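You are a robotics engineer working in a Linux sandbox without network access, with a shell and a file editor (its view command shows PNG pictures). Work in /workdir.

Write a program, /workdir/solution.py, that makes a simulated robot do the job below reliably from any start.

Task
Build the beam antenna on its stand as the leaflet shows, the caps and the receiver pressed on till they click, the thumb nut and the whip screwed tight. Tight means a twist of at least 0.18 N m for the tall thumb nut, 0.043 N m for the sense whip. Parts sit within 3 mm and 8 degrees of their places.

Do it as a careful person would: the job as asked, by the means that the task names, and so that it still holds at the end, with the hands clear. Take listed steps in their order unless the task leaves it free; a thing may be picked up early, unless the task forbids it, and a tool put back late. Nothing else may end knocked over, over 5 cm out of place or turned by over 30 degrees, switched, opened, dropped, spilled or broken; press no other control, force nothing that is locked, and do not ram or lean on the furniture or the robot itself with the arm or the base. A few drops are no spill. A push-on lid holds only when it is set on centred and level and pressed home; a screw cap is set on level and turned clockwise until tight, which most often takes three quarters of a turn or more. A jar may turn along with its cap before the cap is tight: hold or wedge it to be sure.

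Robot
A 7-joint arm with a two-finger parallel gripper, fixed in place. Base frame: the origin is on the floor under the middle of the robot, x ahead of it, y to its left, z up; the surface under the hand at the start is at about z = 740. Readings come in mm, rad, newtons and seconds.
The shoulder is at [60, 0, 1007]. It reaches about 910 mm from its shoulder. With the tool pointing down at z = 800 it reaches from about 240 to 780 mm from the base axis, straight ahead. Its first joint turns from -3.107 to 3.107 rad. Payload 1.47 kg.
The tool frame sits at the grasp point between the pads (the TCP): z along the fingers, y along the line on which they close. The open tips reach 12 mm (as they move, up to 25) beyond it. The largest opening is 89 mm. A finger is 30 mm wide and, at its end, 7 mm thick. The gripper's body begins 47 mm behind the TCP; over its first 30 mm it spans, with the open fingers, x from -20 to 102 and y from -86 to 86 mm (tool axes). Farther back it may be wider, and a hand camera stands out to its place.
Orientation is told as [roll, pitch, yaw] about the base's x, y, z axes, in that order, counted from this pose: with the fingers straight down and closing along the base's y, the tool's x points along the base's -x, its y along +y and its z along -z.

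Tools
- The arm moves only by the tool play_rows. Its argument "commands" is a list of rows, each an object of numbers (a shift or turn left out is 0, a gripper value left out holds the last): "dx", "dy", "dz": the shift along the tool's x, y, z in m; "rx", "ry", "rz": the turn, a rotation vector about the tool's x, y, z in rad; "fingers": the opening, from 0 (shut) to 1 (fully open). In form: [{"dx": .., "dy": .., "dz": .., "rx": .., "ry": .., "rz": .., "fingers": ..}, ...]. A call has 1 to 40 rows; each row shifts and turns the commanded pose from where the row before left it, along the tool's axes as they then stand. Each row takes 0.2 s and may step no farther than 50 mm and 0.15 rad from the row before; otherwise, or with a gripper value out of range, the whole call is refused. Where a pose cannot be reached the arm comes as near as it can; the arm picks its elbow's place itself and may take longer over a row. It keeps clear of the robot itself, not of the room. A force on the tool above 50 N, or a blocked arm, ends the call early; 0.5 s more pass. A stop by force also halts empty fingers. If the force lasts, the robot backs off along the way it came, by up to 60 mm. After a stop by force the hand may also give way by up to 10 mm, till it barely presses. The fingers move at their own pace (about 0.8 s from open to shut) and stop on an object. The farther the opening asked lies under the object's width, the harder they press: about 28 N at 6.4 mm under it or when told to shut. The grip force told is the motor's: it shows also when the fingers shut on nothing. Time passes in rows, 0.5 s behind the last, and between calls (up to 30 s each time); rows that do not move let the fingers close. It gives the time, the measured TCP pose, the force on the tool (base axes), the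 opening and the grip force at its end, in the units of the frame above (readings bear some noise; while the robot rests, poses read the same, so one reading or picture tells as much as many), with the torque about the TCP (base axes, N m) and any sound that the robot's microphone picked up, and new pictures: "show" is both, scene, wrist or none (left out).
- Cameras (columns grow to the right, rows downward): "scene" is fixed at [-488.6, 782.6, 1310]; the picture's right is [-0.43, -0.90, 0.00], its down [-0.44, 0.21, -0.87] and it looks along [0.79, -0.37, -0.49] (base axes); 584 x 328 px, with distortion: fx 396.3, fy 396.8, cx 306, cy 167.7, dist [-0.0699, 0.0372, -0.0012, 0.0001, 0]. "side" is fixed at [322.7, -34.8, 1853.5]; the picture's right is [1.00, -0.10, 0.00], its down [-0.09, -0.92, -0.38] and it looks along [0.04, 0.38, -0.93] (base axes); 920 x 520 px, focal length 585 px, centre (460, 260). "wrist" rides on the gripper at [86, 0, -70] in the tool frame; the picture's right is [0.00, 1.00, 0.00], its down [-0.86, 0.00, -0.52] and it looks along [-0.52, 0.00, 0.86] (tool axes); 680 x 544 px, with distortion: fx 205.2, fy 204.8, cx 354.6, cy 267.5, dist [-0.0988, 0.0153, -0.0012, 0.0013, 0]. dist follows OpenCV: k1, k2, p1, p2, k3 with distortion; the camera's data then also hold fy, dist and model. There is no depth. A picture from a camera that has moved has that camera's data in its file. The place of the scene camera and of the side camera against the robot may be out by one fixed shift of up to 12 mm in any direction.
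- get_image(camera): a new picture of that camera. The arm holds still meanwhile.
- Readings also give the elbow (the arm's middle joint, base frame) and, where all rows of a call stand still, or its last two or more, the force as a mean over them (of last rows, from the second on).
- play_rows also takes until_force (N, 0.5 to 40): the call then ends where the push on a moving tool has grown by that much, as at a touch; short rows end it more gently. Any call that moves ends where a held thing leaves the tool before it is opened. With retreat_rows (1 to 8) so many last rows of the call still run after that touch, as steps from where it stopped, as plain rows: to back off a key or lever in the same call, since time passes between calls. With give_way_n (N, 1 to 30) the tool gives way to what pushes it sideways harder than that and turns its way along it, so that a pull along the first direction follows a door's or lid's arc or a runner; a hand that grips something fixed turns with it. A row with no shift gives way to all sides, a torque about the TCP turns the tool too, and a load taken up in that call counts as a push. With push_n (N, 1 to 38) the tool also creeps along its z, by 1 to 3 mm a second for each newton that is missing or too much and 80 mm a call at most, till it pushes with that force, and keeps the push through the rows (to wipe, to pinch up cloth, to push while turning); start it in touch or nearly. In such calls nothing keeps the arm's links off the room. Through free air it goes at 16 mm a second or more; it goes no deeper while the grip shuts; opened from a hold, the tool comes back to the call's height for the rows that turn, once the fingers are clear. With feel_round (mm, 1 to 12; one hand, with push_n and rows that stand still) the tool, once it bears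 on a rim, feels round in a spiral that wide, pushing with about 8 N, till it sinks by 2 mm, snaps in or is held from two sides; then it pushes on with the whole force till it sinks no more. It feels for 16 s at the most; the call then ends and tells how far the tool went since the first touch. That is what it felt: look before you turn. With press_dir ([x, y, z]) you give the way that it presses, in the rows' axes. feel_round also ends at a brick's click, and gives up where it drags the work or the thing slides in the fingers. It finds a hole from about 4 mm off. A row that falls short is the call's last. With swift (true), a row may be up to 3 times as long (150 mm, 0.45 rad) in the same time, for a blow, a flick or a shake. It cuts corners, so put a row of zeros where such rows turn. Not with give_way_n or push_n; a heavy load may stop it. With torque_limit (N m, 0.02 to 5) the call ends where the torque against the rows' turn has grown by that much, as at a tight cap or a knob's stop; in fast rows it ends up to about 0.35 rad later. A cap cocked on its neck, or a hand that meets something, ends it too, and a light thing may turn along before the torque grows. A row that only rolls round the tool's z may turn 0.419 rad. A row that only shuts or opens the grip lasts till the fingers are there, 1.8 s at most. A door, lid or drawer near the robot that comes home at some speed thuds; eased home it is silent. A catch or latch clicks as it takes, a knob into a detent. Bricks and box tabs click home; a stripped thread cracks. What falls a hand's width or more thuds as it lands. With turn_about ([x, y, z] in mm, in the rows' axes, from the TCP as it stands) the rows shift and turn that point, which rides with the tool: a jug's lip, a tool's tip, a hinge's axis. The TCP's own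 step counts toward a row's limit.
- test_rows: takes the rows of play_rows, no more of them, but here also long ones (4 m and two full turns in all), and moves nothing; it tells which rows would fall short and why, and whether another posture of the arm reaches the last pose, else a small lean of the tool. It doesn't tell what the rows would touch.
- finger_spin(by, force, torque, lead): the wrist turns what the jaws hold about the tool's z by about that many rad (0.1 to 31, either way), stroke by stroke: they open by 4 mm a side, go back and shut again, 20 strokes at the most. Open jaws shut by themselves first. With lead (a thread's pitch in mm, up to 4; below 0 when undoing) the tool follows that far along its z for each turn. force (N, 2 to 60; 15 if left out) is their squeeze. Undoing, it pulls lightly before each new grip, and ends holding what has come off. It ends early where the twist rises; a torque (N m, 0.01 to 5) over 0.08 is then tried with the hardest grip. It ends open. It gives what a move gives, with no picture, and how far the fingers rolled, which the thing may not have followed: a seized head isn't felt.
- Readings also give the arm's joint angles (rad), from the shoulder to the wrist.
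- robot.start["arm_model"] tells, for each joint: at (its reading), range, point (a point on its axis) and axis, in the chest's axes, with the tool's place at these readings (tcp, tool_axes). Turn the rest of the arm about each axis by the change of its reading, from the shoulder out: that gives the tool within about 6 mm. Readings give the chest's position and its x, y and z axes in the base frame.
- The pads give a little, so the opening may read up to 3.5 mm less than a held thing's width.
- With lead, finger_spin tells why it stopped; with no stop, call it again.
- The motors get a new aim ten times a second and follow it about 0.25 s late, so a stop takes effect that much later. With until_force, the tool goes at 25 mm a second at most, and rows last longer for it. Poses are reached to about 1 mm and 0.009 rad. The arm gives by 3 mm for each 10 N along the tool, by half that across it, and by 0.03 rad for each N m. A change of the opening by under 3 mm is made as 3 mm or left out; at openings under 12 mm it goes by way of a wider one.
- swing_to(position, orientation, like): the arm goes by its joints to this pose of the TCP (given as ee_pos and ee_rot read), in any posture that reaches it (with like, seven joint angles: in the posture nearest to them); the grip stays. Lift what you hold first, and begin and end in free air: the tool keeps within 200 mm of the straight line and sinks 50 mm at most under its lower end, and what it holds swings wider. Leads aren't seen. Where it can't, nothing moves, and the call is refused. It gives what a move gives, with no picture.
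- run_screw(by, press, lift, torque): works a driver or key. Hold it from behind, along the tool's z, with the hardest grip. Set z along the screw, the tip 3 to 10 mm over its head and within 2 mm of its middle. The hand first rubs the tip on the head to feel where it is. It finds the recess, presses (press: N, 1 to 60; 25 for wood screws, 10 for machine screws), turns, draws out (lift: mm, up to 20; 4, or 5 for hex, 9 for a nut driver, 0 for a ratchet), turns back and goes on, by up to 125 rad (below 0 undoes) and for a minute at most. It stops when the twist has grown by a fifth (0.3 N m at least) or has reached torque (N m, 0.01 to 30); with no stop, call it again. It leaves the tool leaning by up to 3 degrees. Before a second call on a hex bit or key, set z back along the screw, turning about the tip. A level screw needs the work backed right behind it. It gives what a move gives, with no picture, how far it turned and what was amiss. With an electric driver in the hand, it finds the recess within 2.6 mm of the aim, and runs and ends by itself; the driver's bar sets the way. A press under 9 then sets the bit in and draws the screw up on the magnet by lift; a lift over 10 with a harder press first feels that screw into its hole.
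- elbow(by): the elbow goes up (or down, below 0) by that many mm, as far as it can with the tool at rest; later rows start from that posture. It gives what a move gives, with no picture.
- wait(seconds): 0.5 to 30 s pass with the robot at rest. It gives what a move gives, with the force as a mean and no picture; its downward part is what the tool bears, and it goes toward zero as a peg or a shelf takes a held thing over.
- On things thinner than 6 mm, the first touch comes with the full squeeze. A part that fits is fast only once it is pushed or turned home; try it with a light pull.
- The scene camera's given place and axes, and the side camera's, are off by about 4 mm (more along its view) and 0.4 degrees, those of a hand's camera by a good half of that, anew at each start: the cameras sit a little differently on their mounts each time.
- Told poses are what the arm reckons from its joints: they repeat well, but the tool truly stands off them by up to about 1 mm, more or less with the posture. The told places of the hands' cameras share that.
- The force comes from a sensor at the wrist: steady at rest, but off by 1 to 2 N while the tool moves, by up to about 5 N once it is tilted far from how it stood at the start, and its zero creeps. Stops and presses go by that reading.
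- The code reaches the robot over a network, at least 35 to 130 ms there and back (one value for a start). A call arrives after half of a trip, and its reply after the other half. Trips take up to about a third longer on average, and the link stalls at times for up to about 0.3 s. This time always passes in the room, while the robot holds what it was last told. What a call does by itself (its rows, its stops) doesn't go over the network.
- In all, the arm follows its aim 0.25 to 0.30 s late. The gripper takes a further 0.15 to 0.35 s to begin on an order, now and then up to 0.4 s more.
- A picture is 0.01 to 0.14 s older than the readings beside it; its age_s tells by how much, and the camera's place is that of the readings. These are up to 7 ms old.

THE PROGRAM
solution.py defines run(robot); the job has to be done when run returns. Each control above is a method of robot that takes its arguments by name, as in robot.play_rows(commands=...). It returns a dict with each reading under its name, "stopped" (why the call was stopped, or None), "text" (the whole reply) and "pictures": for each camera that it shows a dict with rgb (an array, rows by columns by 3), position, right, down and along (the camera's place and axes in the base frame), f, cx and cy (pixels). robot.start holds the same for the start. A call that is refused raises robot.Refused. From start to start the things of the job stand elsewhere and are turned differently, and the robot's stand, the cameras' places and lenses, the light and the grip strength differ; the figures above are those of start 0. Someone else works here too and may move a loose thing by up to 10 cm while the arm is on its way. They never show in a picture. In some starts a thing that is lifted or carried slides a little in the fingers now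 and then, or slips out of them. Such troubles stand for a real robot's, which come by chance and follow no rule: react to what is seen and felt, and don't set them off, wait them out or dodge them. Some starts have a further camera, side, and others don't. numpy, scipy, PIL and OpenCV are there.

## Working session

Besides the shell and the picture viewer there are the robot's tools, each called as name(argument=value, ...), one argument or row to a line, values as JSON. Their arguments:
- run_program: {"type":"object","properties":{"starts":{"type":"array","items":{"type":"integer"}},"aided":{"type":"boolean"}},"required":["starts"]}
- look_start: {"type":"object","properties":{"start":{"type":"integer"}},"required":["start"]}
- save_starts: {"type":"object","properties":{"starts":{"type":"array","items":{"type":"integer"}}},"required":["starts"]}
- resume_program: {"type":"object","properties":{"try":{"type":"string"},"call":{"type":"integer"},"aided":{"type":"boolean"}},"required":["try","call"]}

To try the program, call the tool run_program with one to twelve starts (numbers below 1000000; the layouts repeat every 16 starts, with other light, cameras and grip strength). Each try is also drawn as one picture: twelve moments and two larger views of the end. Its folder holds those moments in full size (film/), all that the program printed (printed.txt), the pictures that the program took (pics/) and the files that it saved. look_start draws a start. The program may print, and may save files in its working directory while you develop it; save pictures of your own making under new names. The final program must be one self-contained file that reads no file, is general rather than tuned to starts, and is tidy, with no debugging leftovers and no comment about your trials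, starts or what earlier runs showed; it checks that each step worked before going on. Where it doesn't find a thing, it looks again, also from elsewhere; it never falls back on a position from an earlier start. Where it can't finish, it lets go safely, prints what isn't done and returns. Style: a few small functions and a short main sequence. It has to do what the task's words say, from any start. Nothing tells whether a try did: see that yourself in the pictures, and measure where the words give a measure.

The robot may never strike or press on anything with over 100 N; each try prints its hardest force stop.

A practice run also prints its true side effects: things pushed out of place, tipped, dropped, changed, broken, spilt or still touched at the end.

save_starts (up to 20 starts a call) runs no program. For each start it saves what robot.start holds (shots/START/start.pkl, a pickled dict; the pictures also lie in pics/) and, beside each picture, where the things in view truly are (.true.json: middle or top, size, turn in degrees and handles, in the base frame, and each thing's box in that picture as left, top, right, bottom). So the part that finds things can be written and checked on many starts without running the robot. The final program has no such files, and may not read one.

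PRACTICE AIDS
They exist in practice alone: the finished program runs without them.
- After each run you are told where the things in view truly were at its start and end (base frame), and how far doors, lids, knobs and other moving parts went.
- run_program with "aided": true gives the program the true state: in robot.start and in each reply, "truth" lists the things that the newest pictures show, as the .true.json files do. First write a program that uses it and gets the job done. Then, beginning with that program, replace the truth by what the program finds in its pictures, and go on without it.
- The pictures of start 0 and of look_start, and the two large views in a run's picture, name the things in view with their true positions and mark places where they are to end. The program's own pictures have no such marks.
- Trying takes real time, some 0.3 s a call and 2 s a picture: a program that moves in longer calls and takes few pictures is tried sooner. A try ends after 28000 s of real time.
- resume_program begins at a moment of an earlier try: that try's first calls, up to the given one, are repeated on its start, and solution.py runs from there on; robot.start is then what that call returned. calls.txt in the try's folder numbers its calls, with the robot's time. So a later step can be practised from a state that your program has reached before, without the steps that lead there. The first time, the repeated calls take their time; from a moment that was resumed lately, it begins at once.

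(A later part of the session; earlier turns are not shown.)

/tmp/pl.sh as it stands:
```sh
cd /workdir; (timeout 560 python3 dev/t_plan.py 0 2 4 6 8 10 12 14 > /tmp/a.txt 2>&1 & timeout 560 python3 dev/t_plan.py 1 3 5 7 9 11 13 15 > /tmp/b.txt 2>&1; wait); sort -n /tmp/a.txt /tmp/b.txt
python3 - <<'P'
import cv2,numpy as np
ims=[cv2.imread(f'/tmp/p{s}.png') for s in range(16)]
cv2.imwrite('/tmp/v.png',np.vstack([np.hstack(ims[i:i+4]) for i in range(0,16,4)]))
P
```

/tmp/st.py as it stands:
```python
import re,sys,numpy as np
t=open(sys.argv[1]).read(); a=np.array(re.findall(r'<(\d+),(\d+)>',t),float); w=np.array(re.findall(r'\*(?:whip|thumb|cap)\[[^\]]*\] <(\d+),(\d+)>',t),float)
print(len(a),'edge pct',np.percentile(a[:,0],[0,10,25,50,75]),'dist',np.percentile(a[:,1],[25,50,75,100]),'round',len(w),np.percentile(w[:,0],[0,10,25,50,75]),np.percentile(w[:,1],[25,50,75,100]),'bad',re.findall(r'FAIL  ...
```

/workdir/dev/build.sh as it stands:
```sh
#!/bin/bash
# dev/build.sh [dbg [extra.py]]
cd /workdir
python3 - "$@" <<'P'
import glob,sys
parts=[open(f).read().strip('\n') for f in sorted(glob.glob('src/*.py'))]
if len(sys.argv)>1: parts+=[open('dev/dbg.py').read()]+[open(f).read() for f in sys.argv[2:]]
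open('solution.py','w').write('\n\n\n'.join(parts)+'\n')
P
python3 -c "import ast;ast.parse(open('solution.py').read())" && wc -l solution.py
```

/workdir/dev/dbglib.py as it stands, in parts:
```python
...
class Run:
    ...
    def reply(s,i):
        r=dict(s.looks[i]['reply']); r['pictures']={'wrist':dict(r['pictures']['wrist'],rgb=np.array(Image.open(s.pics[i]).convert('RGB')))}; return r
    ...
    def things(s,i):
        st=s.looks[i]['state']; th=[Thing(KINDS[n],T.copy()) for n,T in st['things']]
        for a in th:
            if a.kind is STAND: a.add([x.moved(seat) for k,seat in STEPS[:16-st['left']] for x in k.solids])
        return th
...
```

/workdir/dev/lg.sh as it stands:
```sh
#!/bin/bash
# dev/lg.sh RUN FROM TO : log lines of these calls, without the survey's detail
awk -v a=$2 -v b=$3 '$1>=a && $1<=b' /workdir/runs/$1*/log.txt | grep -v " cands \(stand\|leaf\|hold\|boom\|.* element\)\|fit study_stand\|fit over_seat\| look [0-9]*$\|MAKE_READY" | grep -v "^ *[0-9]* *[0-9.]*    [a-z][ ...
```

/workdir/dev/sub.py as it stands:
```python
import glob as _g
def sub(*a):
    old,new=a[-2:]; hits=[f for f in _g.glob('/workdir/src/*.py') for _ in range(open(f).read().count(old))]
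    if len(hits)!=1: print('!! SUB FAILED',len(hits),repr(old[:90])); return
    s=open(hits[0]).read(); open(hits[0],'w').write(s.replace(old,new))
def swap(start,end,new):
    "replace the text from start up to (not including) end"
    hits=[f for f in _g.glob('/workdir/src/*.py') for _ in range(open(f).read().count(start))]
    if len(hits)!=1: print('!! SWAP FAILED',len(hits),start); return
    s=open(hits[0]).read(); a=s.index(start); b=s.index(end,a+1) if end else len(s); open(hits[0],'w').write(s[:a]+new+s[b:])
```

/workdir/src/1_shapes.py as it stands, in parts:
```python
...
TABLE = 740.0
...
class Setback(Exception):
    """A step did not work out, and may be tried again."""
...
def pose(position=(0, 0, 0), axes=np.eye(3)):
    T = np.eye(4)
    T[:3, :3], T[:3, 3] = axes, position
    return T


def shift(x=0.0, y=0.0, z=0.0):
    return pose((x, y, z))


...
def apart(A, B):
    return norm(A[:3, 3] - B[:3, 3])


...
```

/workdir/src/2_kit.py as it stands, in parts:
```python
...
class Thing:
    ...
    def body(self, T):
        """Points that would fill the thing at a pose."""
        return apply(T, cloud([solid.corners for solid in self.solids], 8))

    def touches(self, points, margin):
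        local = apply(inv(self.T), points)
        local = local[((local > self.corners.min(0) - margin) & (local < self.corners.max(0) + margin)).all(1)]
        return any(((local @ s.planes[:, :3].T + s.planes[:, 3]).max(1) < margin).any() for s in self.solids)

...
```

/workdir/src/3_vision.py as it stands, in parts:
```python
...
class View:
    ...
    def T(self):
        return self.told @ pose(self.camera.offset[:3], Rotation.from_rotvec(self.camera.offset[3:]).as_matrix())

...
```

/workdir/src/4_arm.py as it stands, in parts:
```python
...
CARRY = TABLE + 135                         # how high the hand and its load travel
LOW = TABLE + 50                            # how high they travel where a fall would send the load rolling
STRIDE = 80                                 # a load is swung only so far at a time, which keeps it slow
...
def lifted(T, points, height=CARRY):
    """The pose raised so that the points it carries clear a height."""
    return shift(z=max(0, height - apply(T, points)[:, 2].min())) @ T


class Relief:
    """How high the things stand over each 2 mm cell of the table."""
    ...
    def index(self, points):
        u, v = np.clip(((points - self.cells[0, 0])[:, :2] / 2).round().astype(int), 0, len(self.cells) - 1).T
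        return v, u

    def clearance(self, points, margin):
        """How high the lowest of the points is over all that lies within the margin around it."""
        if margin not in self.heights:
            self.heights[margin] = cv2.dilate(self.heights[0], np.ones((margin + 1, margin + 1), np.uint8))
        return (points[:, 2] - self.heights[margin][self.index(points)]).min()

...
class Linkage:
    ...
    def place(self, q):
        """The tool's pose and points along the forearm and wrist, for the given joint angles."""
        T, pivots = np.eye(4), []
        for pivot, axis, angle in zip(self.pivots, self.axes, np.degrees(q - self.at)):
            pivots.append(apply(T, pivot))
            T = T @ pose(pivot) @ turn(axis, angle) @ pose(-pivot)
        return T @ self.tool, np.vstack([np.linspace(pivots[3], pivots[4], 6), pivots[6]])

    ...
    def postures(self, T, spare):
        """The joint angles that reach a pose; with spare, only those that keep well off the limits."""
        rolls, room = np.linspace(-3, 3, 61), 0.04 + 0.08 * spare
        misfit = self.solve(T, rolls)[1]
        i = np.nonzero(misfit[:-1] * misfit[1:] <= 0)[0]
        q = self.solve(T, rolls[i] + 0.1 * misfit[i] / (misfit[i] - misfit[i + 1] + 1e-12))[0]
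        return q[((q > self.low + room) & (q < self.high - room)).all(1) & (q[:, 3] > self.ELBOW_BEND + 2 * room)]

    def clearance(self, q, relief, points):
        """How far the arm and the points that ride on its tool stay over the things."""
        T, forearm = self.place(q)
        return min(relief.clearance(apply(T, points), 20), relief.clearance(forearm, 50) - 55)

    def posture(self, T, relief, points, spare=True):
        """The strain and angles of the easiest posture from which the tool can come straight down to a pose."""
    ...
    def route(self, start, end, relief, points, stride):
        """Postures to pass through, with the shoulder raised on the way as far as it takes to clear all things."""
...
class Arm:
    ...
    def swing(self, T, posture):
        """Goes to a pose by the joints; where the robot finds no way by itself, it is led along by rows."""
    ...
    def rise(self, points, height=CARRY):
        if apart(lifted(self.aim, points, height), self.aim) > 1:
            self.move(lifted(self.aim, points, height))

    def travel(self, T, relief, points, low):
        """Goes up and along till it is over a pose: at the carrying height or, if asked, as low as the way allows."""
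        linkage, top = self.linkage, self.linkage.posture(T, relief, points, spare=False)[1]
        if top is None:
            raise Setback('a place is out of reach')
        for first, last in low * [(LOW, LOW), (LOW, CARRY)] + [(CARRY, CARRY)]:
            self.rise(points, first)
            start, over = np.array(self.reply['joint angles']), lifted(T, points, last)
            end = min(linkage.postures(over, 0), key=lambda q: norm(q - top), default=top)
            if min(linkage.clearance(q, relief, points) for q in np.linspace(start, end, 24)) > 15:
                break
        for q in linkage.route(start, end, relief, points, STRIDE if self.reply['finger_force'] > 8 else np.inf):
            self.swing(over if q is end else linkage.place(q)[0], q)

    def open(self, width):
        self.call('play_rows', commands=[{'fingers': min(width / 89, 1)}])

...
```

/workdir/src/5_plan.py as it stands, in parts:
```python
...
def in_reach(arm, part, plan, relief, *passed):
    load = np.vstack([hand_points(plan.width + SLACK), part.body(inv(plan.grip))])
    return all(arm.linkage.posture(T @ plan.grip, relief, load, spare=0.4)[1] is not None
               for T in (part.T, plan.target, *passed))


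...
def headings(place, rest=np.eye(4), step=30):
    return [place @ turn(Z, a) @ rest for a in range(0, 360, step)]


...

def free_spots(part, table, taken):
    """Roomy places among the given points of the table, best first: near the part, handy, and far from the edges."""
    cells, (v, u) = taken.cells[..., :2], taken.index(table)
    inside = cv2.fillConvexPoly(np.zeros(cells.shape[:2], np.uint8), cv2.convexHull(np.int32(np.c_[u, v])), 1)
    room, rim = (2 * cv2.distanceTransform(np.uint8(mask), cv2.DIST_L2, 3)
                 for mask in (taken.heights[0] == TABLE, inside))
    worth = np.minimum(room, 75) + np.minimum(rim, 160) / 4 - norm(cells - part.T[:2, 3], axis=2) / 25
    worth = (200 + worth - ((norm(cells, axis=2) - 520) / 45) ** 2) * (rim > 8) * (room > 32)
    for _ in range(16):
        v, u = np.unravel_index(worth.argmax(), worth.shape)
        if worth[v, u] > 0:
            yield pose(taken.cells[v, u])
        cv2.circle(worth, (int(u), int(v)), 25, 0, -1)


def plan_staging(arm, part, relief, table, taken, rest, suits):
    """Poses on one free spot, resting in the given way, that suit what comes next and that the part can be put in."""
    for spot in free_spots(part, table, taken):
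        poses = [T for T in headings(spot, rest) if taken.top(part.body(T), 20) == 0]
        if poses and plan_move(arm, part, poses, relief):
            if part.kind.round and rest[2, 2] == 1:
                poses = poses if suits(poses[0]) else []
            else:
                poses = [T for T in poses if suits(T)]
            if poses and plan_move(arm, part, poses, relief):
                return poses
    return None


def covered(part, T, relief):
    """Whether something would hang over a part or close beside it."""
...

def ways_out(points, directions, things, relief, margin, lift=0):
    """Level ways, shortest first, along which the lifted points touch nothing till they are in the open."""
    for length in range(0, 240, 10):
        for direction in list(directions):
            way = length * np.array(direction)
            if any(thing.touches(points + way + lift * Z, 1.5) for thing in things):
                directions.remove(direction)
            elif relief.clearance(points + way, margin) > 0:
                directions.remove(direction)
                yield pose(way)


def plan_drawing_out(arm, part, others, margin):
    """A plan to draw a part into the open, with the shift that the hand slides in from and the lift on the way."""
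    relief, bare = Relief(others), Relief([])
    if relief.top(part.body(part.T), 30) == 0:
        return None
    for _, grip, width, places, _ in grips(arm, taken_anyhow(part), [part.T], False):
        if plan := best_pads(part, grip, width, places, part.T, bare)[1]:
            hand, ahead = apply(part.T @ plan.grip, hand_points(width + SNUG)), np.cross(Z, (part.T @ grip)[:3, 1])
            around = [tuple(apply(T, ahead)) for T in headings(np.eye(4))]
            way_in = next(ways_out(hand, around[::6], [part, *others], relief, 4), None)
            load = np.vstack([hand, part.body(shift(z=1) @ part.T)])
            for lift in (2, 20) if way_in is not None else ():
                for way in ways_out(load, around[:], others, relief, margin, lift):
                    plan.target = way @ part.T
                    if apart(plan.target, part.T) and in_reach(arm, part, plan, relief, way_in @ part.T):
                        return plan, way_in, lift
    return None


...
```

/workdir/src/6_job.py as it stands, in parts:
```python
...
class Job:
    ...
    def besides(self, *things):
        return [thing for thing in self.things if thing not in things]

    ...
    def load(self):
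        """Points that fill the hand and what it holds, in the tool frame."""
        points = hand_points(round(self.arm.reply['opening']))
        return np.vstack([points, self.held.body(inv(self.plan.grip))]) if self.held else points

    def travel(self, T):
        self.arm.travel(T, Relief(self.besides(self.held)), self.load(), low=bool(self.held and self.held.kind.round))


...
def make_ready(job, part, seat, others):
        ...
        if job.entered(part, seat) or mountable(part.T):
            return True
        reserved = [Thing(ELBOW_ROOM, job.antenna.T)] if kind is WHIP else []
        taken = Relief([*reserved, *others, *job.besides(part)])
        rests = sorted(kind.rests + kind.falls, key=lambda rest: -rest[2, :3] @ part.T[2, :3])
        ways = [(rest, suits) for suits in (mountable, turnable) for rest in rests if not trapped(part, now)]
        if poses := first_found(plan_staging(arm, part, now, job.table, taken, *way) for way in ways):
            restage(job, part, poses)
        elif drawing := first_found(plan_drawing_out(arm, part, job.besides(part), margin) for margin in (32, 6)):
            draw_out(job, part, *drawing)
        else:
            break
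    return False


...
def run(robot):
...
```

```bash
cd /workdir && python3 - <<'P'
exec(open('/workdir/dev/sub.py').read())
swap("def ways_out(","def plan_drawing_out(",'''def ways_out(points, directions, things, relief, margin, lift=0):
    """Level shifts, shortest first, along which the lifted points touch nothing till they are in the open."""
    ways = []
    for direction in directions:
        for way in np.outer(range(0, 240, 10), direction):
            if any(thing.touches(points + way + lift * Z, 1.5) for thing in things):
                break
            if relief.clearance(points + way, margin) > 0:
                ways.append(way)
                break
    return [pose(way) for way in sorted(ways, key=norm)]


''')
swap("            around = [tuple(apply","    return None\n\n\ndef plan_squeeze",'''            load, around = np.vstack([hand, part.body(shift(z=1) @ part.T)]), np.array(headings(np.eye(4)))[:, :3, :3]
            for way_in, lift in product(ways_out(hand, (ahead, -ahead), [part, *others], relief, 4)[:1], (2, 20)):
                for way in ways_out(load, around @ ahead, others, relief, margin, lift):
                    plan.target = way @ part.T
                    if apart(plan.target, part.T) and in_reach(arm, part, plan, relief, way_in @ part.T):
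                        return plan, way_in, lift
''')
P
bash /tmp/pl.sh > /tmp/f0.txt; python3 /tmp/st.py /tmp/f0.txt; cp /tmp/v.png /tmp/v0.png
python3 - <<'P'
exec(open('/workdir/dev/sub.py').read())
swap("def free_spots(","    for _ in range(16):",'''def free_spots(part, table, taken):
    """Roomy places among the given points of the table, best first: handy, and far from edges and tall things."""
    cells, (v, u) = taken.cells[..., :2], taken.index(table)
    inside = cv2.fillConvexPoly(np.zeros(cells.shape[:2], np.uint8), cv2.convexHull(np.int32(np.c_[u, v])), 1)
    room, view, rim = (2 * cv2.distanceTransform(np.uint8(mask), cv2.DIST_L2, 3)
                       for mask in (taken.heights[0] == TABLE, taken.heights[0] < TABLE + 62, inside))
    worth = np.minimum(room, 75) + (np.minimum(view, 200) + np.minimum(rim, 160)) / 4
    worth -= norm(cells - part.T[:2, 3], axis=2) / 25 + ((norm(cells, axis=2) - 520) / 45) ** 2
    worth = (200 + worth) * (rim > 8) * (room > 32)
''')
P
bash /tmp/pl.sh > /tmp/f.txt; python3 /tmp/st.py /tmp/f.txt; python3 -c "
import cv2,numpy as np
a,b=cv2.imread('/tmp/v0.png'),cv2.imread('/tmp/v.png'); print(a.shape); cv2.imwrite('/tmp/v2.png',cv2.resize(np.hstack([a,b]),None,fx=0.55,fy=0.55,interpolation=cv2.INTER_AREA))"
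```

```text
117 edge pct [ 86. 136. 165. 198. 211.] dist [ 89. 150. 247. 852.] round 73 [111.  124.8 165.  201.  211. ] [ 83. 153. 281. 852.] bad [] lines 16
117 edge pct [ 52.  102.8 126.  162.  199. ] dist [113. 200. 284. 760.] round 73 [ 72.  105.4 126.  165.  199. ] [ 77. 176. 278. 760.] bad [] lines 16
(2180, 1700, 3)
```

View /tmp/v2.png

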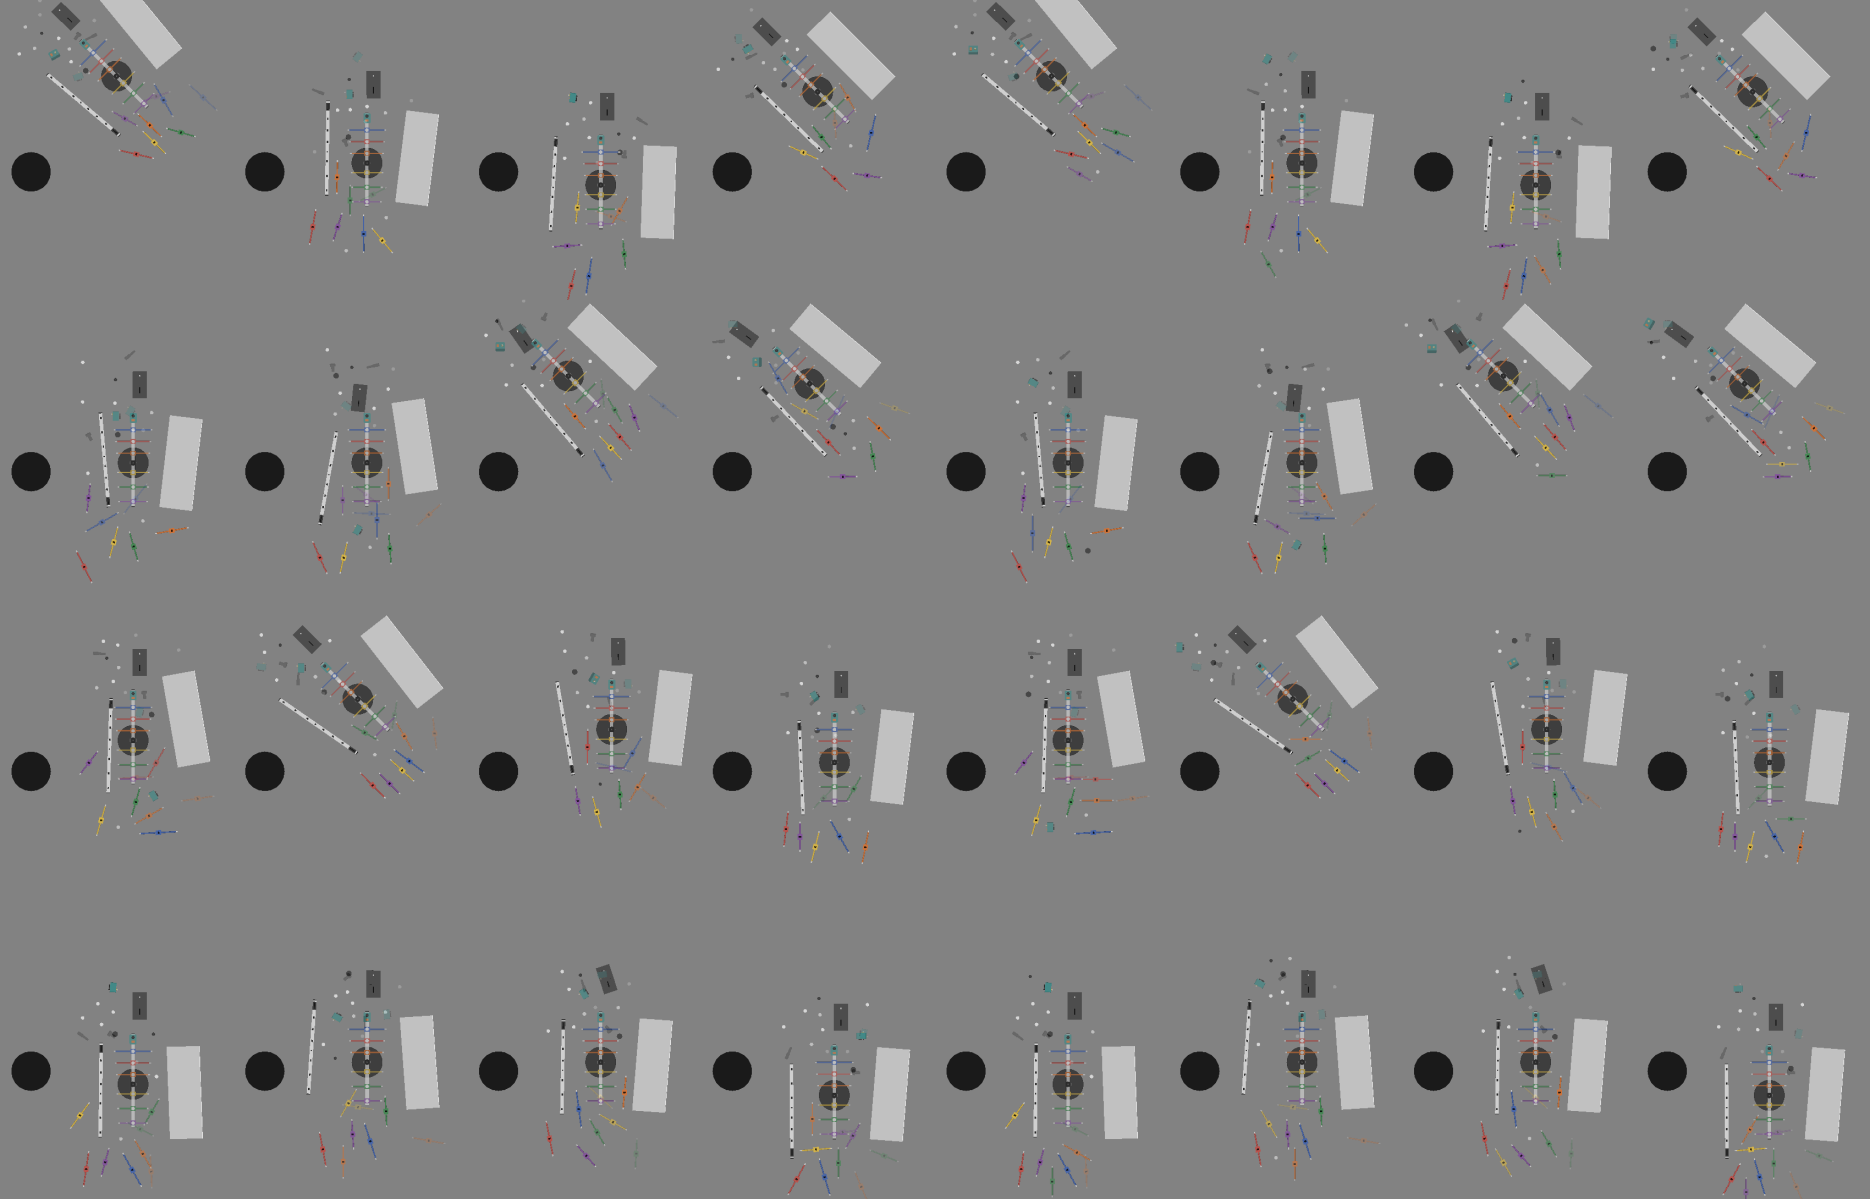

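```bash
cd /workdir && python3 - <<'P'
exec(open('/workdir/dev/sub.py').read())
sub("""    room, view, rim = (2 * cv2.distanceTransform(np.uint8(mask), cv2.DIST_L2, 3)
                       for mask in (taken.heights[0] == TABLE, taken.heights[0] < TABLE + 62, inside))
    worth = np.minimum(room, 75) + (np.minimum(view, 200) + np.minimum(rim, 160)) / 4
""","""    room, sky, rim = (2 * cv2.distanceTransform(np.uint8(mask), cv2.DIST_L2, 3)
                      for mask in (taken.heights[0] == TABLE, taken.heights[0] < TABLE + 62, inside))
    worth = np.minimum(room, 75) + np.minimum(sky, 180) / (8 if part.kind.round else 4) + np.minimum(rim, 160) / 4
""")
sub("LOW = TABLE + 50                            # how high they travel where a fall would send the load rolling","LOW = TABLE + 50                            # how high a load travels where the way is clear, so that it cannot fall far")
sub("self.arm.travel(T, Relief(self.besides(self.held)), self.load(), low=bool(self.held and self.held.kind.round))","self.arm.travel(T, Relief(self.besides(self.held)), self.load(), loaded=self.held is not None)")
swap("    def travel(self, T, relief, points, low):","    def open(self, width):",'''    def travel(self, T, relief, points, loaded):
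        """Goes up and along till it is over a pose; with a load it keeps slow, and as low as the way allows."""
        linkage, top = self.linkage, self.linkage.posture(T, relief, points, spare=False)[1]
        if top is None:
            raise Setback('a place is out of reach')
        for first, last in loaded * [(LOW, LOW), (LOW, CARRY)] + [(CARRY, CARRY)]:
            self.rise(points, first)
            start, over = np.array(self.reply['joint angles']), lifted(T, points, last)
            end = min(linkage.postures(over, 0), key=lambda q: norm(q - top), default=top)
            if min(linkage.clearance(q, relief, points) for q in np.linspace(start, end, 24)) > 15:
                break
        for q in linkage.route(start, end, relief, points, STRIDE if loaded else np.inf):
            self.swing(over if q is end else linkage.place(q)[0], q)

''')
P
awk 'length>120' src/*.py; bash /tmp/pl.sh > /tmp/f.txt; python3 /tmp/st.py /tmp/f.txt; cat dev/stress.py; cat dev/res.py
```

```text
117 edge pct [ 52.  118.6 139.  187.  204. ] dist [ 89. 171. 284. 761.] round 73 [ 90.  123.4 160.  194.  204. ] [ 61. 139. 253. 761.] bad [] lines 16
# ---- practice only: lets go of parts on purpose (aided runs) to exercise the recovery
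import random as _rd
_travel=Job.travel; _S['drops']=Counter(); _S['rs']=None
def _t(self,T):
    arm=self.arm
    if self.held and 'truth' in arm.robot.start and _sys._getframe(1).f_code.co_name=='carry':
        rs=_S['rs']=_S['rs'] or _rd.Random(int(arm.robot.start['pictures']['wrist']['rgb'].sum()))
        kind=self.held.kind; p=0.3 if _sys._getframe(2).f_code.co_name=='g' and _sys._getframe(3).f_code.co_name=='insert' else 0.03
        key=(len(self.steps),kind.name)
        if _S['drops'][key]<2 and sum(_S['drops'].values())<5 and rs.random()<p:
            _S['drops'][key]+=1; top=lifted(arm.aim,self.load())
            if rs.random()<0.15:
                h=rs.uniform(10,max(top[2,3]-arm.aim[2,3],20)); arm.move(shift(z=h)@arm.aim); how=f'lift {h:.0f}'
            else:
                arm.rise(self.load()); relief=Relief(self.besides(self.held)); end=arm.linkage.posture(T,relief,self.load(),spare=False)[1]
                qs=[np.array(arm.reply['joint angles'])]+arm.linkage.route(np.array(arm.reply['joint angles']),end,relief,self.load(),np.inf)
                f=rs.uniform(0.55,0.95)*(len(qs)-1); how=f'swing {f/(len(qs)-1):.2f}'
                for q in qs[1:int(f)+1]+[qs[int(f)]+(f%1)*(qs[int(f)+1]-qs[int(f)])]: arm.swing(arm.linkage.place(q)[0],q)
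            arm.open(self.plan.width+6); arm.call('wait',seconds=1.0)
            _S['fails']=0; raise Setback(f'STRESS drop {kind.name} {how}')
    _travel(self,T)
Job.travel=_t
_lg=let_go
def let_go(job):
    _S['fails']=_S.get('fails',0)+1 if _S.get('left')==len(job.steps) else 1; _S['left']=len(job.steps); _lg(job)
    if _S['fails']>3 and 'truth' in job.arm.robot.start: raise KeyboardInterrupt
# dev/res.py RUN_DIR STEP|lay_out [STOP_AFTER] -> writes /tmp/resume.py, prints the call number
import sys,pickle,base64
d=pickle.load(open(f'/workdir/runs/{sys.argv[1]}/dbg.pkl','rb'))
for name,calls,st in d['marks']:
    if (sys.argv[2]=='lay_out' and name=='lay_out') or (name=='mount_next' and str(16-st['left'])==sys.argv[2]):
        st.update(name=name,calls=calls,start=d['start'])
        open('/tmp/resume.py','w').write(f"RESUME={base64.b64encode(pickle.dumps(st))!r}\nSTOP_AFTER={sys.argv[3] if len(sys.argv)>3 else None}\n"); print('resume at call',calls); break
```

```bash
cd /workdir && grep -h "fit carry boom" runs/04[2368]*/log.txt runs/051*/log.txt | sed 's/.* t\([0-9.]*\) moved.*/\1/' | sort -n | tr '\n' ' '; echo; grep -h "fit carry [a-z]* element" runs/04[2368]*/log.txt runs/051*/log.txt | sed 's/.* t\([0-9.]*\) moved.*/\1/' | sort -n | tail -30 | tr '\n' ' '; echo; export OMP_NUM_THREADS=1; (timeout 200 python3 dev/t_drop.py element near 24 1 > /tmp/d_el.txt 2>&1 &) ; timeout 200 python3 dev/t_drop.py cap near 24 1 > /tmp/d_cap.txt 2>&1; sleep 2; cat /tmp/d_el.txt /tmp/d_cap.txt
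```

```text
0.1 0.2 0.2 0.2 0.2 0.2 0.2 0.2 0.2 0.2 0.2 0.2 0.2 0.3 0.3 0.3 0.3 0.3 0.3 0.3 0.4 0.4 0.4 0.4 0.4 0.4 0.4 0.4 0.4 0.4 0.4 0.4 0.4 0.4 0.5 0.5 0.5 0.5 0.5 0.5 0.5 0.5 0.5 0.5 0.6 0.6 0.6 0.6 0.6 0.7 0.7 0.7 0.8 1.2 1.2 1.2 1.6 1.6 1.7 2.0 
1.3 1.3 1.3 1.3 1.3 1.3 1.4 1.4 1.4 1.4 1.4 1.5 1.5 1.6 1.6 1.6 1.6 1.7 1.7 1.7 1.7 1.7 1.9 1.9 2.0 2.2 2.4 2.6 2.9 3.5 
ok   start14 5 rest 1 [-189.  108.] r670 h160 R30/60w26g0 20s
ok   _start9 7 rest 0 [146. -22.] r608 h-117 D0w30l120i0h2 2s
ok   _start2 2 rest 1 [-111.  -11.] r514 h-178 D8w35l170i20h2 R38/52w26g0 5s
ok   start12 4 rest 1 [-131.   60.] r588 h101 D8w26l120i0h2 R38/52w26g0 20s
ok   _start0 4 rest 0 [221. 111.] r769 h-54 R8/8w22g0 1s
ok   start10 5 rest 1 [-181.  113.] r780 h69 R23/23w6g0 R30/60w26g0 13s
ok   start10 3 rest 1 [-229.   34.] r738 h-176 D23w41l150i0h20 R0/0w6g0 R52/37w26g0 136s
FAIL start14 11 rest 2 [-189.  108.] r670 h-144 D0w16l50i0h2 21s
FAIL _start9 13 rest 1 [146. -22.] r608 h153 28s
FAIL _start2 8 rest 2 [-111.  -11.] r520 h168 24s
FAIL start12 9 rest 2 [-131.   60.] r588 h72 54s
ok   _start0 10 rest 1 [221. 111.] r769 h-144 R8/8w16g0 R53/37w16g11 7s
FAIL start10 11 rest 2 [-181.  113.] r779 h6 D15w16l50i10h20 54s
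```

```bash
cd /workdir && cat > /tmp/x2.py <<'P'
import sys,cProfile,pstats; sys.argv=['x','cap','near','2','1']
cProfile.run(open('/workdir/dev/t_drop.py').read(),'/tmp/prof'); pstats.Stats('/tmp/prof').sort_stats('cumtime').print_stats(22)
P
python3 /tmp/x2.py 2>&1 | cut -c1-150 | tail -32
```

```text
Sat Dec 26 11:51:26 2026    /tmp/prof

         29379227 function calls (29351586 primitive calls) in 56.900 seconds

   Ordered by: cumulative time
   List reduced from 2396 to 22 due to restriction <22>

   ncalls  tottime  percall  cumtime  percall filename:lineno(function)
    401/1    0.008    0.000   56.963   56.963 {built-in method builtins.exec}
        2    0.001    0.000   55.456   27.728 /workdir/src/6_job.py:273(make_ready)
  107/106    0.000    0.000   54.315    0.512 {built-in method builtins.next}
        6    0.000    0.000   54.314    9.052 /workdir/src/6_job.py:269(first_found)
       15    0.000    0.000   37.162    2.477 /workdir/src/6_job.py:295(<genexpr>)
       12    0.013    0.001   37.162    3.097 /workdir/src/5_plan.py:115(plan_staging)
      194    0.136    0.001   35.827    0.185 /workdir/src/5_plan.py:69(plan_move)
      197    2.379    0.012   18.418    0.093 /workdir/src/5_plan.py:30(grips)
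    17216    0.237    0.000   17.721    0.001 /workdir/src/5_plan.py:73(strain)
    12095    0.147    0.000   17.427    0.001 /workdir/src/4_arm.py:95(posture)
        8    0.005    0.001   17.151    2.144 /workdir/src/6_job.py:297(<genexpr>)
        5    0.063    0.013   17.146    3.429 /workdir/src/5_plan.py:162(plan_drawing_out)
      802    0.065    0.000   13.250    0.017 /workdir/src/5_plan.py:149(ways_out)
15845/3736    0.049    0.000   12.938    0.003 {built-in method builtins.any}
    14771    0.622    0.000   12.907    0.001 /workdir/src/5_plan.py:154(<genexpr>)
    12882    0.812    0.000   12.573    0.001 /workdir/src/2_kit.py:38(touches)
    14798    0.524    0.000   11.746    0.001 /workdir/src/4_arm.py:82(postures)
    29596    1.934    0.000   10.803    0.000 /workdir/src/4_arm.py:67(solve)
   117367    3.705    0.000    9.749    0.000 /workdir/src/2_kit.py:41(<genexpr>)
   761652    8.450    0.000    8.450    0.000 {method 'reduce' of 'numpy.ufunc' objects}
   130659    0.081    0.000    6.110    0.000 {method 'max' of 'numpy.ndarray' objects}
```

```bash
cd /workdir && python3 - <<'P'
exec(open('/workdir/dev/sub.py').read())
sub("for margin in (32, 6)):","for margin in (50, 25, 6)):")
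sub("    if relief.top(part.body(part.T), 30) == 0:\n        return None\n","    if relief.top(part.body(part.T), max(margin, 24)) == 0:\n        return None\n")
P
grep -n "margin + 1" src/4_arm.py; sed -i 's/for margin in (50, 25, 6)):/for margin in (50, 24, 6)):/' src/6_job.py; awk 'length>120' src/*.py; python3 dev/t_end.py 051_start118:e; export OMP_NUM_THREADS=1; (timeout 400 python3 dev/t_drop.py element near 24 1 > /tmp/d_el.txt 2>&1 &) ; (timeout 400 python3 dev/t_drop.py cap near 24 1 > /tmp/d_cap.txt 2>&1 &); python3 - <<'P'
import pickle
d=pickle.load(open('/workdir/runs/051_start118/dbg.pkl','rb'))
print([(n,c,16-s['left']) for n,c,s in d['marks']])
P
sed -n '205,240p' runs/051_start118/calls.txt | cut -c1-120
```

```text
39:            self.heights[margin] = cv2.dilate(self.heights[0], np.ones((margin + 1, margin + 1), np.uint8))
ok   051_start118:e D38w26l100i20h20 25s
[('lay_out', 19, 0), ('mount_next', 153, 0), ('mount_next', 173, 1), ('mount_next', 204, 2), ('lay_out', 239, 2), ('mount_next', 239, 2), ('lay_out', 258, 2), ('mount_next', 258, 2), ('lay_out', 277, 2), ('mount_next', 277, 2), ('lay_out', 295, 2), ('mount_next', 295, 2), ('lay_out', 314, 2), ('mount_next', 314, 2), ('lay_out', 333, 2), ('mount_next', 333, 2), ('lay_out', 351, 2), ('mount_next', 351, 2), ('lay_out', 370, 2), ('mount_next', 370, 2), ('lay_out', 389, 2), ('mount_next', 389, 2)]
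205 558.7 s play_rows
206 561.5 s swing_to
207 562.7 s play_rows
208 563.5 s play_rows
209 564.4 s play_rows
210 566.9 s play_rows
211 568.3 s play_rows
212 570.0 s play_rows
213 571.5 s play_rows
214 572.5 s play_rows
215 574.1 s play_rows
216 577.0 s swing_to
217 578.9 s swing_to
218 580.6 s play_rows
219 583.1 s swing_to
220 584.8 s play_rows
221 586.6 s swing_to
222 587.4 s play_rows
223 590.0 s swing_to
224 591.7 s play_rows
225 593.3 s swing_to
226 594.1 s play_rows
227 596.8 s swing_to
228 597.6 s play_rows
229 600.2 s swing_to
230 601.0 s play_rows
231 603.6 s swing_to
232 604.5 s play_rows
233 615.1 s swing_to
234 617.5 s swing_to
235 618.3 s play_rows
236 621.0 s swing_to
237 621.8 s play_rows
238 624.4 s swing_to
239 625.2 s play_rows
240 656.0 s play_rows
```

```bash
cd /workdir && python3 - <<'P'
import pickle,base64
d=pickle.load(open('runs/051_start118/dbg.pkl','rb'))
name,calls,st=[m for m in d['marks'] if m[0]=='mount_next' and m[1]==239][0]
st.update(name=name,calls=calls,start=d['start'])
open('/tmp/resume.py','w').write(f"RESUME={base64.b64encode(pickle.dumps(st))!r}\nSTOP_AFTER=4\n")
P
dev/build.sh dbg /tmp/resume.py
```

```text
1626 solution.py
```

resume_program(
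  try="051_start118",
  call=239,
)

```text
start 118: the program ran to its end; ended at 787 s after 81 calls; force stops 0; side effects: none; picture: runs/052_start118/film.png
truly, at the start (base frame, mm): antenna boom middle [306.0, 233.0, 759.0], turned 130.0 degrees; blue antenna element middle [808.0, 297.0, 747.0], turned 52.0 degrees; red antenna element middle [611.0, 156.0, 747.0], turned -139.0 degrees; orange antenna element middle [406.0, 250.0, 747.0], turned 40.0 degrees; yellow antenna element middle [569.0, 107.0, 747.0], turned 43.0 degrees; green antenna element middle [533.0, 353.0, 747.0], turned -175.0 degrees; purple antenna element middle [676.0, 244.0, 747.0], turned -159.0 degrees; tall thumb nut middle [269.0, 703.0, 751.0], turned 65.0 degrees; push cap middle [3.0, 619.0, 747.0], turned -158.0 degrees; push cap middle [175.0, 775.0, 747.0], turned 70.0 degrees; push cap middle [476.0, 500.0, 747.0], turned -65.0 degrees; push cap middle [258.0, 390.0, 747.0], turned -150.0 degrees; push cap middle [95.0, 393.0, 747.0], turned -10.0 degrees; push cap middle [265.0, 509.0, 747.0], turned 51.0 degrees; signal receiver middle [162.0, 646.0, 760.0], turned -44.0 degrees; sense whip middle [66.0, 666.0, 747.0], turned -64.0 degrees
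truly, at the end (base frame, mm): antenna boom middle [365.0, 445.0, 809.0], turned -45.0 degrees; blue antenna element middle [270.0, 540.0, 813.0], turned -45.0 degrees; red antenna element middle [308.0, 503.0, 813.0], turned -45.0 degrees; orange antenna element middle [406.0, 250.0, 747.0], turned 40.0 degrees; yellow antenna element middle [569.0, 107.0, 747.0], turned 43.0 degrees; green antenna element middle [538.0, 391.0, 747.0], turned 60.0 degrees; purple antenna element middle [676.0, 244.0, 747.0], turned -159.0 degrees; tall thumb nut middle [377.0, 434.0, 823.0], turned -165.0 degrees; push cap middle [3.0, 619.0, 747.0], turned -158.0 degrees; push cap middle [129.0, 476.0, 747.0], turned 41.0 degrees; push cap middle [476.0, 500.0, 747.0], turned -65.0 degrees; push cap middle [258.0, 390.0, 747.0], turned -150.0 degrees; push cap middle [95.0, 393.0, 747.0], turned -10.0 degrees; push cap middle [502.0, 225.0, 747.0], turned 20.0 degrees; signal receiver middle [70.0, 560.0, 760.0], turned -179.0 degrees; sense whip middle [50.0, 684.0, 769.0], turned -154.0 degrees
calls 320 looks 12 sim 787s real 254s cpu 69s
```

```bash
cd /workdir; dev/lg.sh 052_start118 239 290 | cut -c1-170 | grep -v "fit propped" | head -75; cat /tmp/d_el.txt /tmp/d_cap.txt
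```

```text
239 LET_GO
239 MOUNT_NEXT blue element
239 DRAW_OUT blue element[278.6 497.5 740.5] y13.3 t0.1
240 . play_ n1 o32 [268.7 479.9 890.1] y-19.1 t0.1 F [ 0.1  0.4 -0.1] o 32.4 0.1
241 . play_ n1 [268.9 479.9 899.1] y-19.1 t0.1 F [ 0.1  0.2 -0.2] o 32.4 0.1
242 . swing [241.1 488.6 903.8] y13.6 t37.5 F [0.1 0.4 0.3] o 32.4 0.0 [ 1.43  0.13 -0.04  2.2  -0.93  0.77  1.84]
243 . play_ n14 F4 [241.4 488.7 773.3] y13.6 t37.5 F [0.3 0.4 0.2] o 32.4 0.0
244 . play_ n1 look [241.4 488.6 773.4] y13.6 t37.5 F [0.3 0.4 0.2] o 32.4 0.0
244 fit draw_out blue element 0.56 [279.2 497.9 740.5] y13.4 t0.1 moved [ 0.56  0.34 -0.01] turned 0.2 
245 . play_ n1 [241.3 489.1 770.8] y13.6 t37.5 F [0.1 0.2 0.2] o 32.4 0.2
246 . play_ n4 F3 [261.5 494.0 770.9] y13.5 t37.5 F [0.1 0.4 0.3] o 32.4 0.2
247 . play_ n1 o0 [261.0 493.1 771.2] y13.4 t37.6 F [0.1 0.6 0.7] o 26.0 28.0
248 . play_ n1 [260.9 493.1 773.1] y13.4 t37.6 F [0.2 0.4 0. ] o 26.0 28.2
249 . play_ n5 [246.5 445.2 773.1] y13.4 t37.6 F [0.5 0.5 0.3] o 26.0 27.6
250 . play_ n1 F6 [246.5 445.4 773.0] y13.4 t37.6 F [0.4 0.5 0.2] o 26.0 28.4
250 RELEASE
251 . play_ n1 o32 [246.7 445.6 772.1] y13.4 t37.6 F [0.2 0.3 0.2] o 32.4 0.1
252 . play_ n2 [246.6 444.7 817.2] y13.5 t37.5 F [0.  0.4 0.1] o 32.4 0.1
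252 STUDY blue element[264.8 450.0 740.5] y13.4 t0.1
252 LOOK_CLOSELY
253 . play_ n3 [246.2 444.7 903.6] y13.4 t37.5 F [0.1 0.4 0.4] o 32.4 0.1
254 . swing [262.8 426.5 896.0] y75.1 t20.7 F [0.2 0.6 0. ] o 32.4 0.1 [ 1.25  0.05  0.01  2.24 -0.49  0.82  0.29]
255 . swing [254.2 433.0 899.4] y139.7 t0.2 F [0.1 0.2 0. ] o 32.4 0.0 [ 1.1   0.09  0.06  2.13 -0.01  0.91 -1.28]
256 . play_ n1 look [254.3 432.9 899.5] y139.6 t0.3 F [0.  0.2 0.1] o 32.4 0.0
257 . swing [254.9 432.6 899.3] y59.5 t0.0 F [-0.1  0.5 -0.1] o 32.4 0.0 [ 1.12  0.09  0.03  2.13 -0.    0.91  0.11]
258 . play_ n1 look [254.8 432.6 899.3] y59.6 t0.0 F [0.2 0.5 0.1] o 32.4 0.1
259 . swing [255.0 432.5 899.3] y-20.5 t0.2 F [0.1 0.4 0.1] o 32.4 0.0 [ 1.15  0.09 -0.    2.13 -0.    0.91  1.51]
260 . play_ n1 look [255.0 432.5 899.3] y-20.4 t0.2 F [ 0.   0.5 -0.1] o 32.4 0.1
260 propped blue element [263.4 449.9 740.1] y13.4 t2.4
260 search blue element 0.74 [263.8 449.9 740.2] y13.4 t0.0 moved [-1.06 -0.03 -0.27]
260 search blue element 0.74 [263.7 449.9 740.1] y13.4 t0.1 moved [-0.   -0.01  0.01]
260 search blue element 0.36 [259.9 466.3 740.1] y13.4 t0.2 moved [  6.63 -27.41   0.05]
260 search blue element 0.60 [256.9 448.3 747.2] y-32.0 t89.9 moved [-0.04 -0.32 -1.54]
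260 search blue element 0.37 [252.9 464.9 747.5] y58.7 t89.9 moved [  6.52 -27.34  -2.49]
260 search blue element 0.74 [263.4 449.8 740.1] y13.4 t2.4 moved [ 0.03 -0.03  0.04]
260 RESTAGE blue element[263.7 449.9 740.1] y13.4 t0.1
260 GRASP blue element[263.7 449.9 740.1] y13.4 t0.1
261 . play_ n1 o36 [255.0 432.5 899.3] y-20.4 t0.2 F [ 0.1  0.6 -0.1] o 36.4 0.1
262 . swing [265.2 446.2 899.7] y-76.8 t0.2 F [ 0.   0.2 -0.1] o 36.4 0.1 [ 1.18  0.14 -0.04  2.07  0.01  0.93  2.48]
263 . play_ n3 [264.5 445.9 813.0] y-76.7 t0.1 F [0.1 0.2 0. ] o 36.4 0.1
263 LOCATE blue element[263.7 449.9 740.1] y13.4 t0.1
264 . play_ n1 look [264.5 445.8 813.1] y-76.7 t0.2 F [ 0.3  0.3 -0.1] o 36.4 0.2
264 search blue element 0.65 [263.7 449.8 740.0] y13.5 t0.2 moved [-0.08 -0.15 -0.14]
265 . play_ n1 [264.5 445.8 813.2] y-76.7 t0.2 F [ 0.2  0.4 -0.1] o 36.4 0.2
266 . play_ n9 F4 [264.1 445.9 768.4] y-76.7 t0.2 F [0.2 0.5 0. ] o 36.4 0.2
267 . play_ n1 o0 [264.1 445.9 768.2] y-76.7 t0.2 F [ 0.1  0.4 -0.1] o 22.0 27.9
267 plan width 22 grip [-0.0 -3.9 28.2] y-90.0 t0.0 target [178.0 410.0 740.0] y150.0 t0.0
267 CARRY
268 . play_ n2 [264.1 445.8 818.3] y-76.7 t0.1 F [-0.1  0.2 -0.4] o 22.0 28.0
269 . play_ n3 [264.0 445.5 903.1] y-76.7 t0.1 F [-0.1  0.2 -0.4] o 22.0 28.5
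270 . swing [220.5 431.8 904.3] y-8.4 t0.3 F [ 0.2  0.7 -0.2] o 22.0 27.3 [ 1.07  0.04  0.14  2.18 -0.01  0.92  1.37]
271 . swing [179.9 413.9 903.5] y59.8 t0.3 F [0.2 0.4 0. ] o 22.0 28.2 [ 1.09 -0.05  0.2   2.29  0.01  0.91  0.24]
272 . play_ n5 [179.8 413.6 780.6] y59.9 t0.3 F [ 0.1  0.3 -0.2] o 22.0 28.3
273 . play_ n1 look [179.8 413.7 780.4] y59.9 t0.2 F [0.1 0.2 0. ] o 22.0 27.9
273 fit carry blue element 0.65 [177.7 410.3 752.0] y149.5 t1.0 moved [-0.21  0.03 -0.22] turned 1.0 
274 . play_ n8 F3 [179.6 413.0 768.3] y60.3 t1.0 F [0.  0.1 0.5] o 22.0 27.6 stopped in row 8: the force on the tool changed by as much as was aske
274 RELEASE
275 . play_ n1 o36 [179.6 413.0 768.3] y60.3 t1.0 F [ 0.   0.1 -0.1] o 35.6 0.0
276 . play_ n2 [179.7 413.2 813.4] y60.4 t1.0 F [ 0.2  0.8 -0.2] o 35.6 0.0
276 GRASP blue element[178.0 410.0 740.0] y150.0 t0.0
277 . play_ n3 [179.4 413.3 899.0] y60.3 t1.0 F [-0.3  0.2 -0.4] o 35.6 0.1
278 . play_ n1 o36 [179.2 413.2 899.3] y60.3 t1.0 F [-0.1  0.3 -0.1] o 35.6 0.1
279 . swing [178.3 409.5 898.9] y59.9 t0.3 F [0.1 0.5 0. ] o 35.6 0.2 [ 1.04 -0.06  0.24  2.32  0.01  0.88  0.24]
280 . play_ n3 [177.6 409.4 813.3] y59.8 t0.3 F [ 0.1  0.4 -0.1] o 35.6 0.1
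280 LOCATE blue element[178.0 410.0 740.0] y150.0 t0.0
281 . play_ n1 look [177.9 409.6 813.2] y59.8 t0.3 F [ 0.1  0.4 -0.2] o 35.6 0.0
281 search blue element 0.74 [178.0 410.8 740.0] y150.0 t0.0 moved [ 0.03  0.82 -0.03]
282 . play_ n1 [178.4 410.9 813.3] y59.9 t0.4 F [0.1 0.4 0. ] o 35.6 0.0
283 . play_ n9 F4 [178.4 410.5 768.0] y59.9 t0.4 F [-0.1  0.4 -0.1] o 35.6 0.0
284 . play_ n1 o0 [178.3 410.5 768.0] y59.9 t0.4 F [ 0.   0.4 -0.2] o 22.0 28.0
284 plan width 22 grip [0.0 0.1 28.0] y-90.0 t0.0 target [269.6 539.7 805.6] y135.2 t0.1
284 INSERT
284 CARRY
285 . play_ n2 [177.9 410.0 818.1] y59.8 t0.3 F [-0.1  0.6 -0.6] o 22.0 27.5
286 . play_ n3 [177.5 410.3 902.8] y59.9 t0.3 F [ 0.4  0.5 -0.6] o 22.0 27.6
ok   start14 5 rest 1 [-189.  108.] r670 h160 R30/60w26g0 16s
ok   _start9 7 rest 0 [146. -22.] r608 h-117 D0w30l140i0h2 2s
ok   _start2 2 rest 1 [-111.  -11.] r514 h-178 D8w35l160i20h2 R38/52w26g0 155s
ok   start12 4 rest 1 [-131.   60.] r588 h101 D8w26l120i0h2 R38/52w26g0 40s
ok   _start0 4 rest 0 [221. 111.] r769 h-54 R8/8w22g0 1s
ok   start10 5 rest 1 [-181.  113.] r780 h69 R23/23w6g0 R30/60w26g0 16s
ok   start14 11 rest 2 [-189.  108.] r670 h-144 D0w16l120i0h2 R38/53w16g10 R60/30w16g8 28s
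FAIL _start9 13 rest 1 [146. -22.] r608 h153 31s
FAIL _start2 8 rest 2 [-111.  -11.] r520 h168 39s
FAIL start12 9 rest 2 [-131.   60.] r588 h72 84s
ok   _start0 10 rest 1 [221. 111.] r769 h-144 R8/8w16g0 R53/37w16g11 9s
```

```bash
cd /workdir && pkill -f t_drop.py; dev/build.sh && python3 /tmp/unused.py; awk 'length>120' solution.py; cp solution.py bak/solution_clean_v5.py; dev/build.sh dbg
```

```text
1525 solution.py
unused top ['run']
stored never read []
long make_ready 29
1621 solution.py
```

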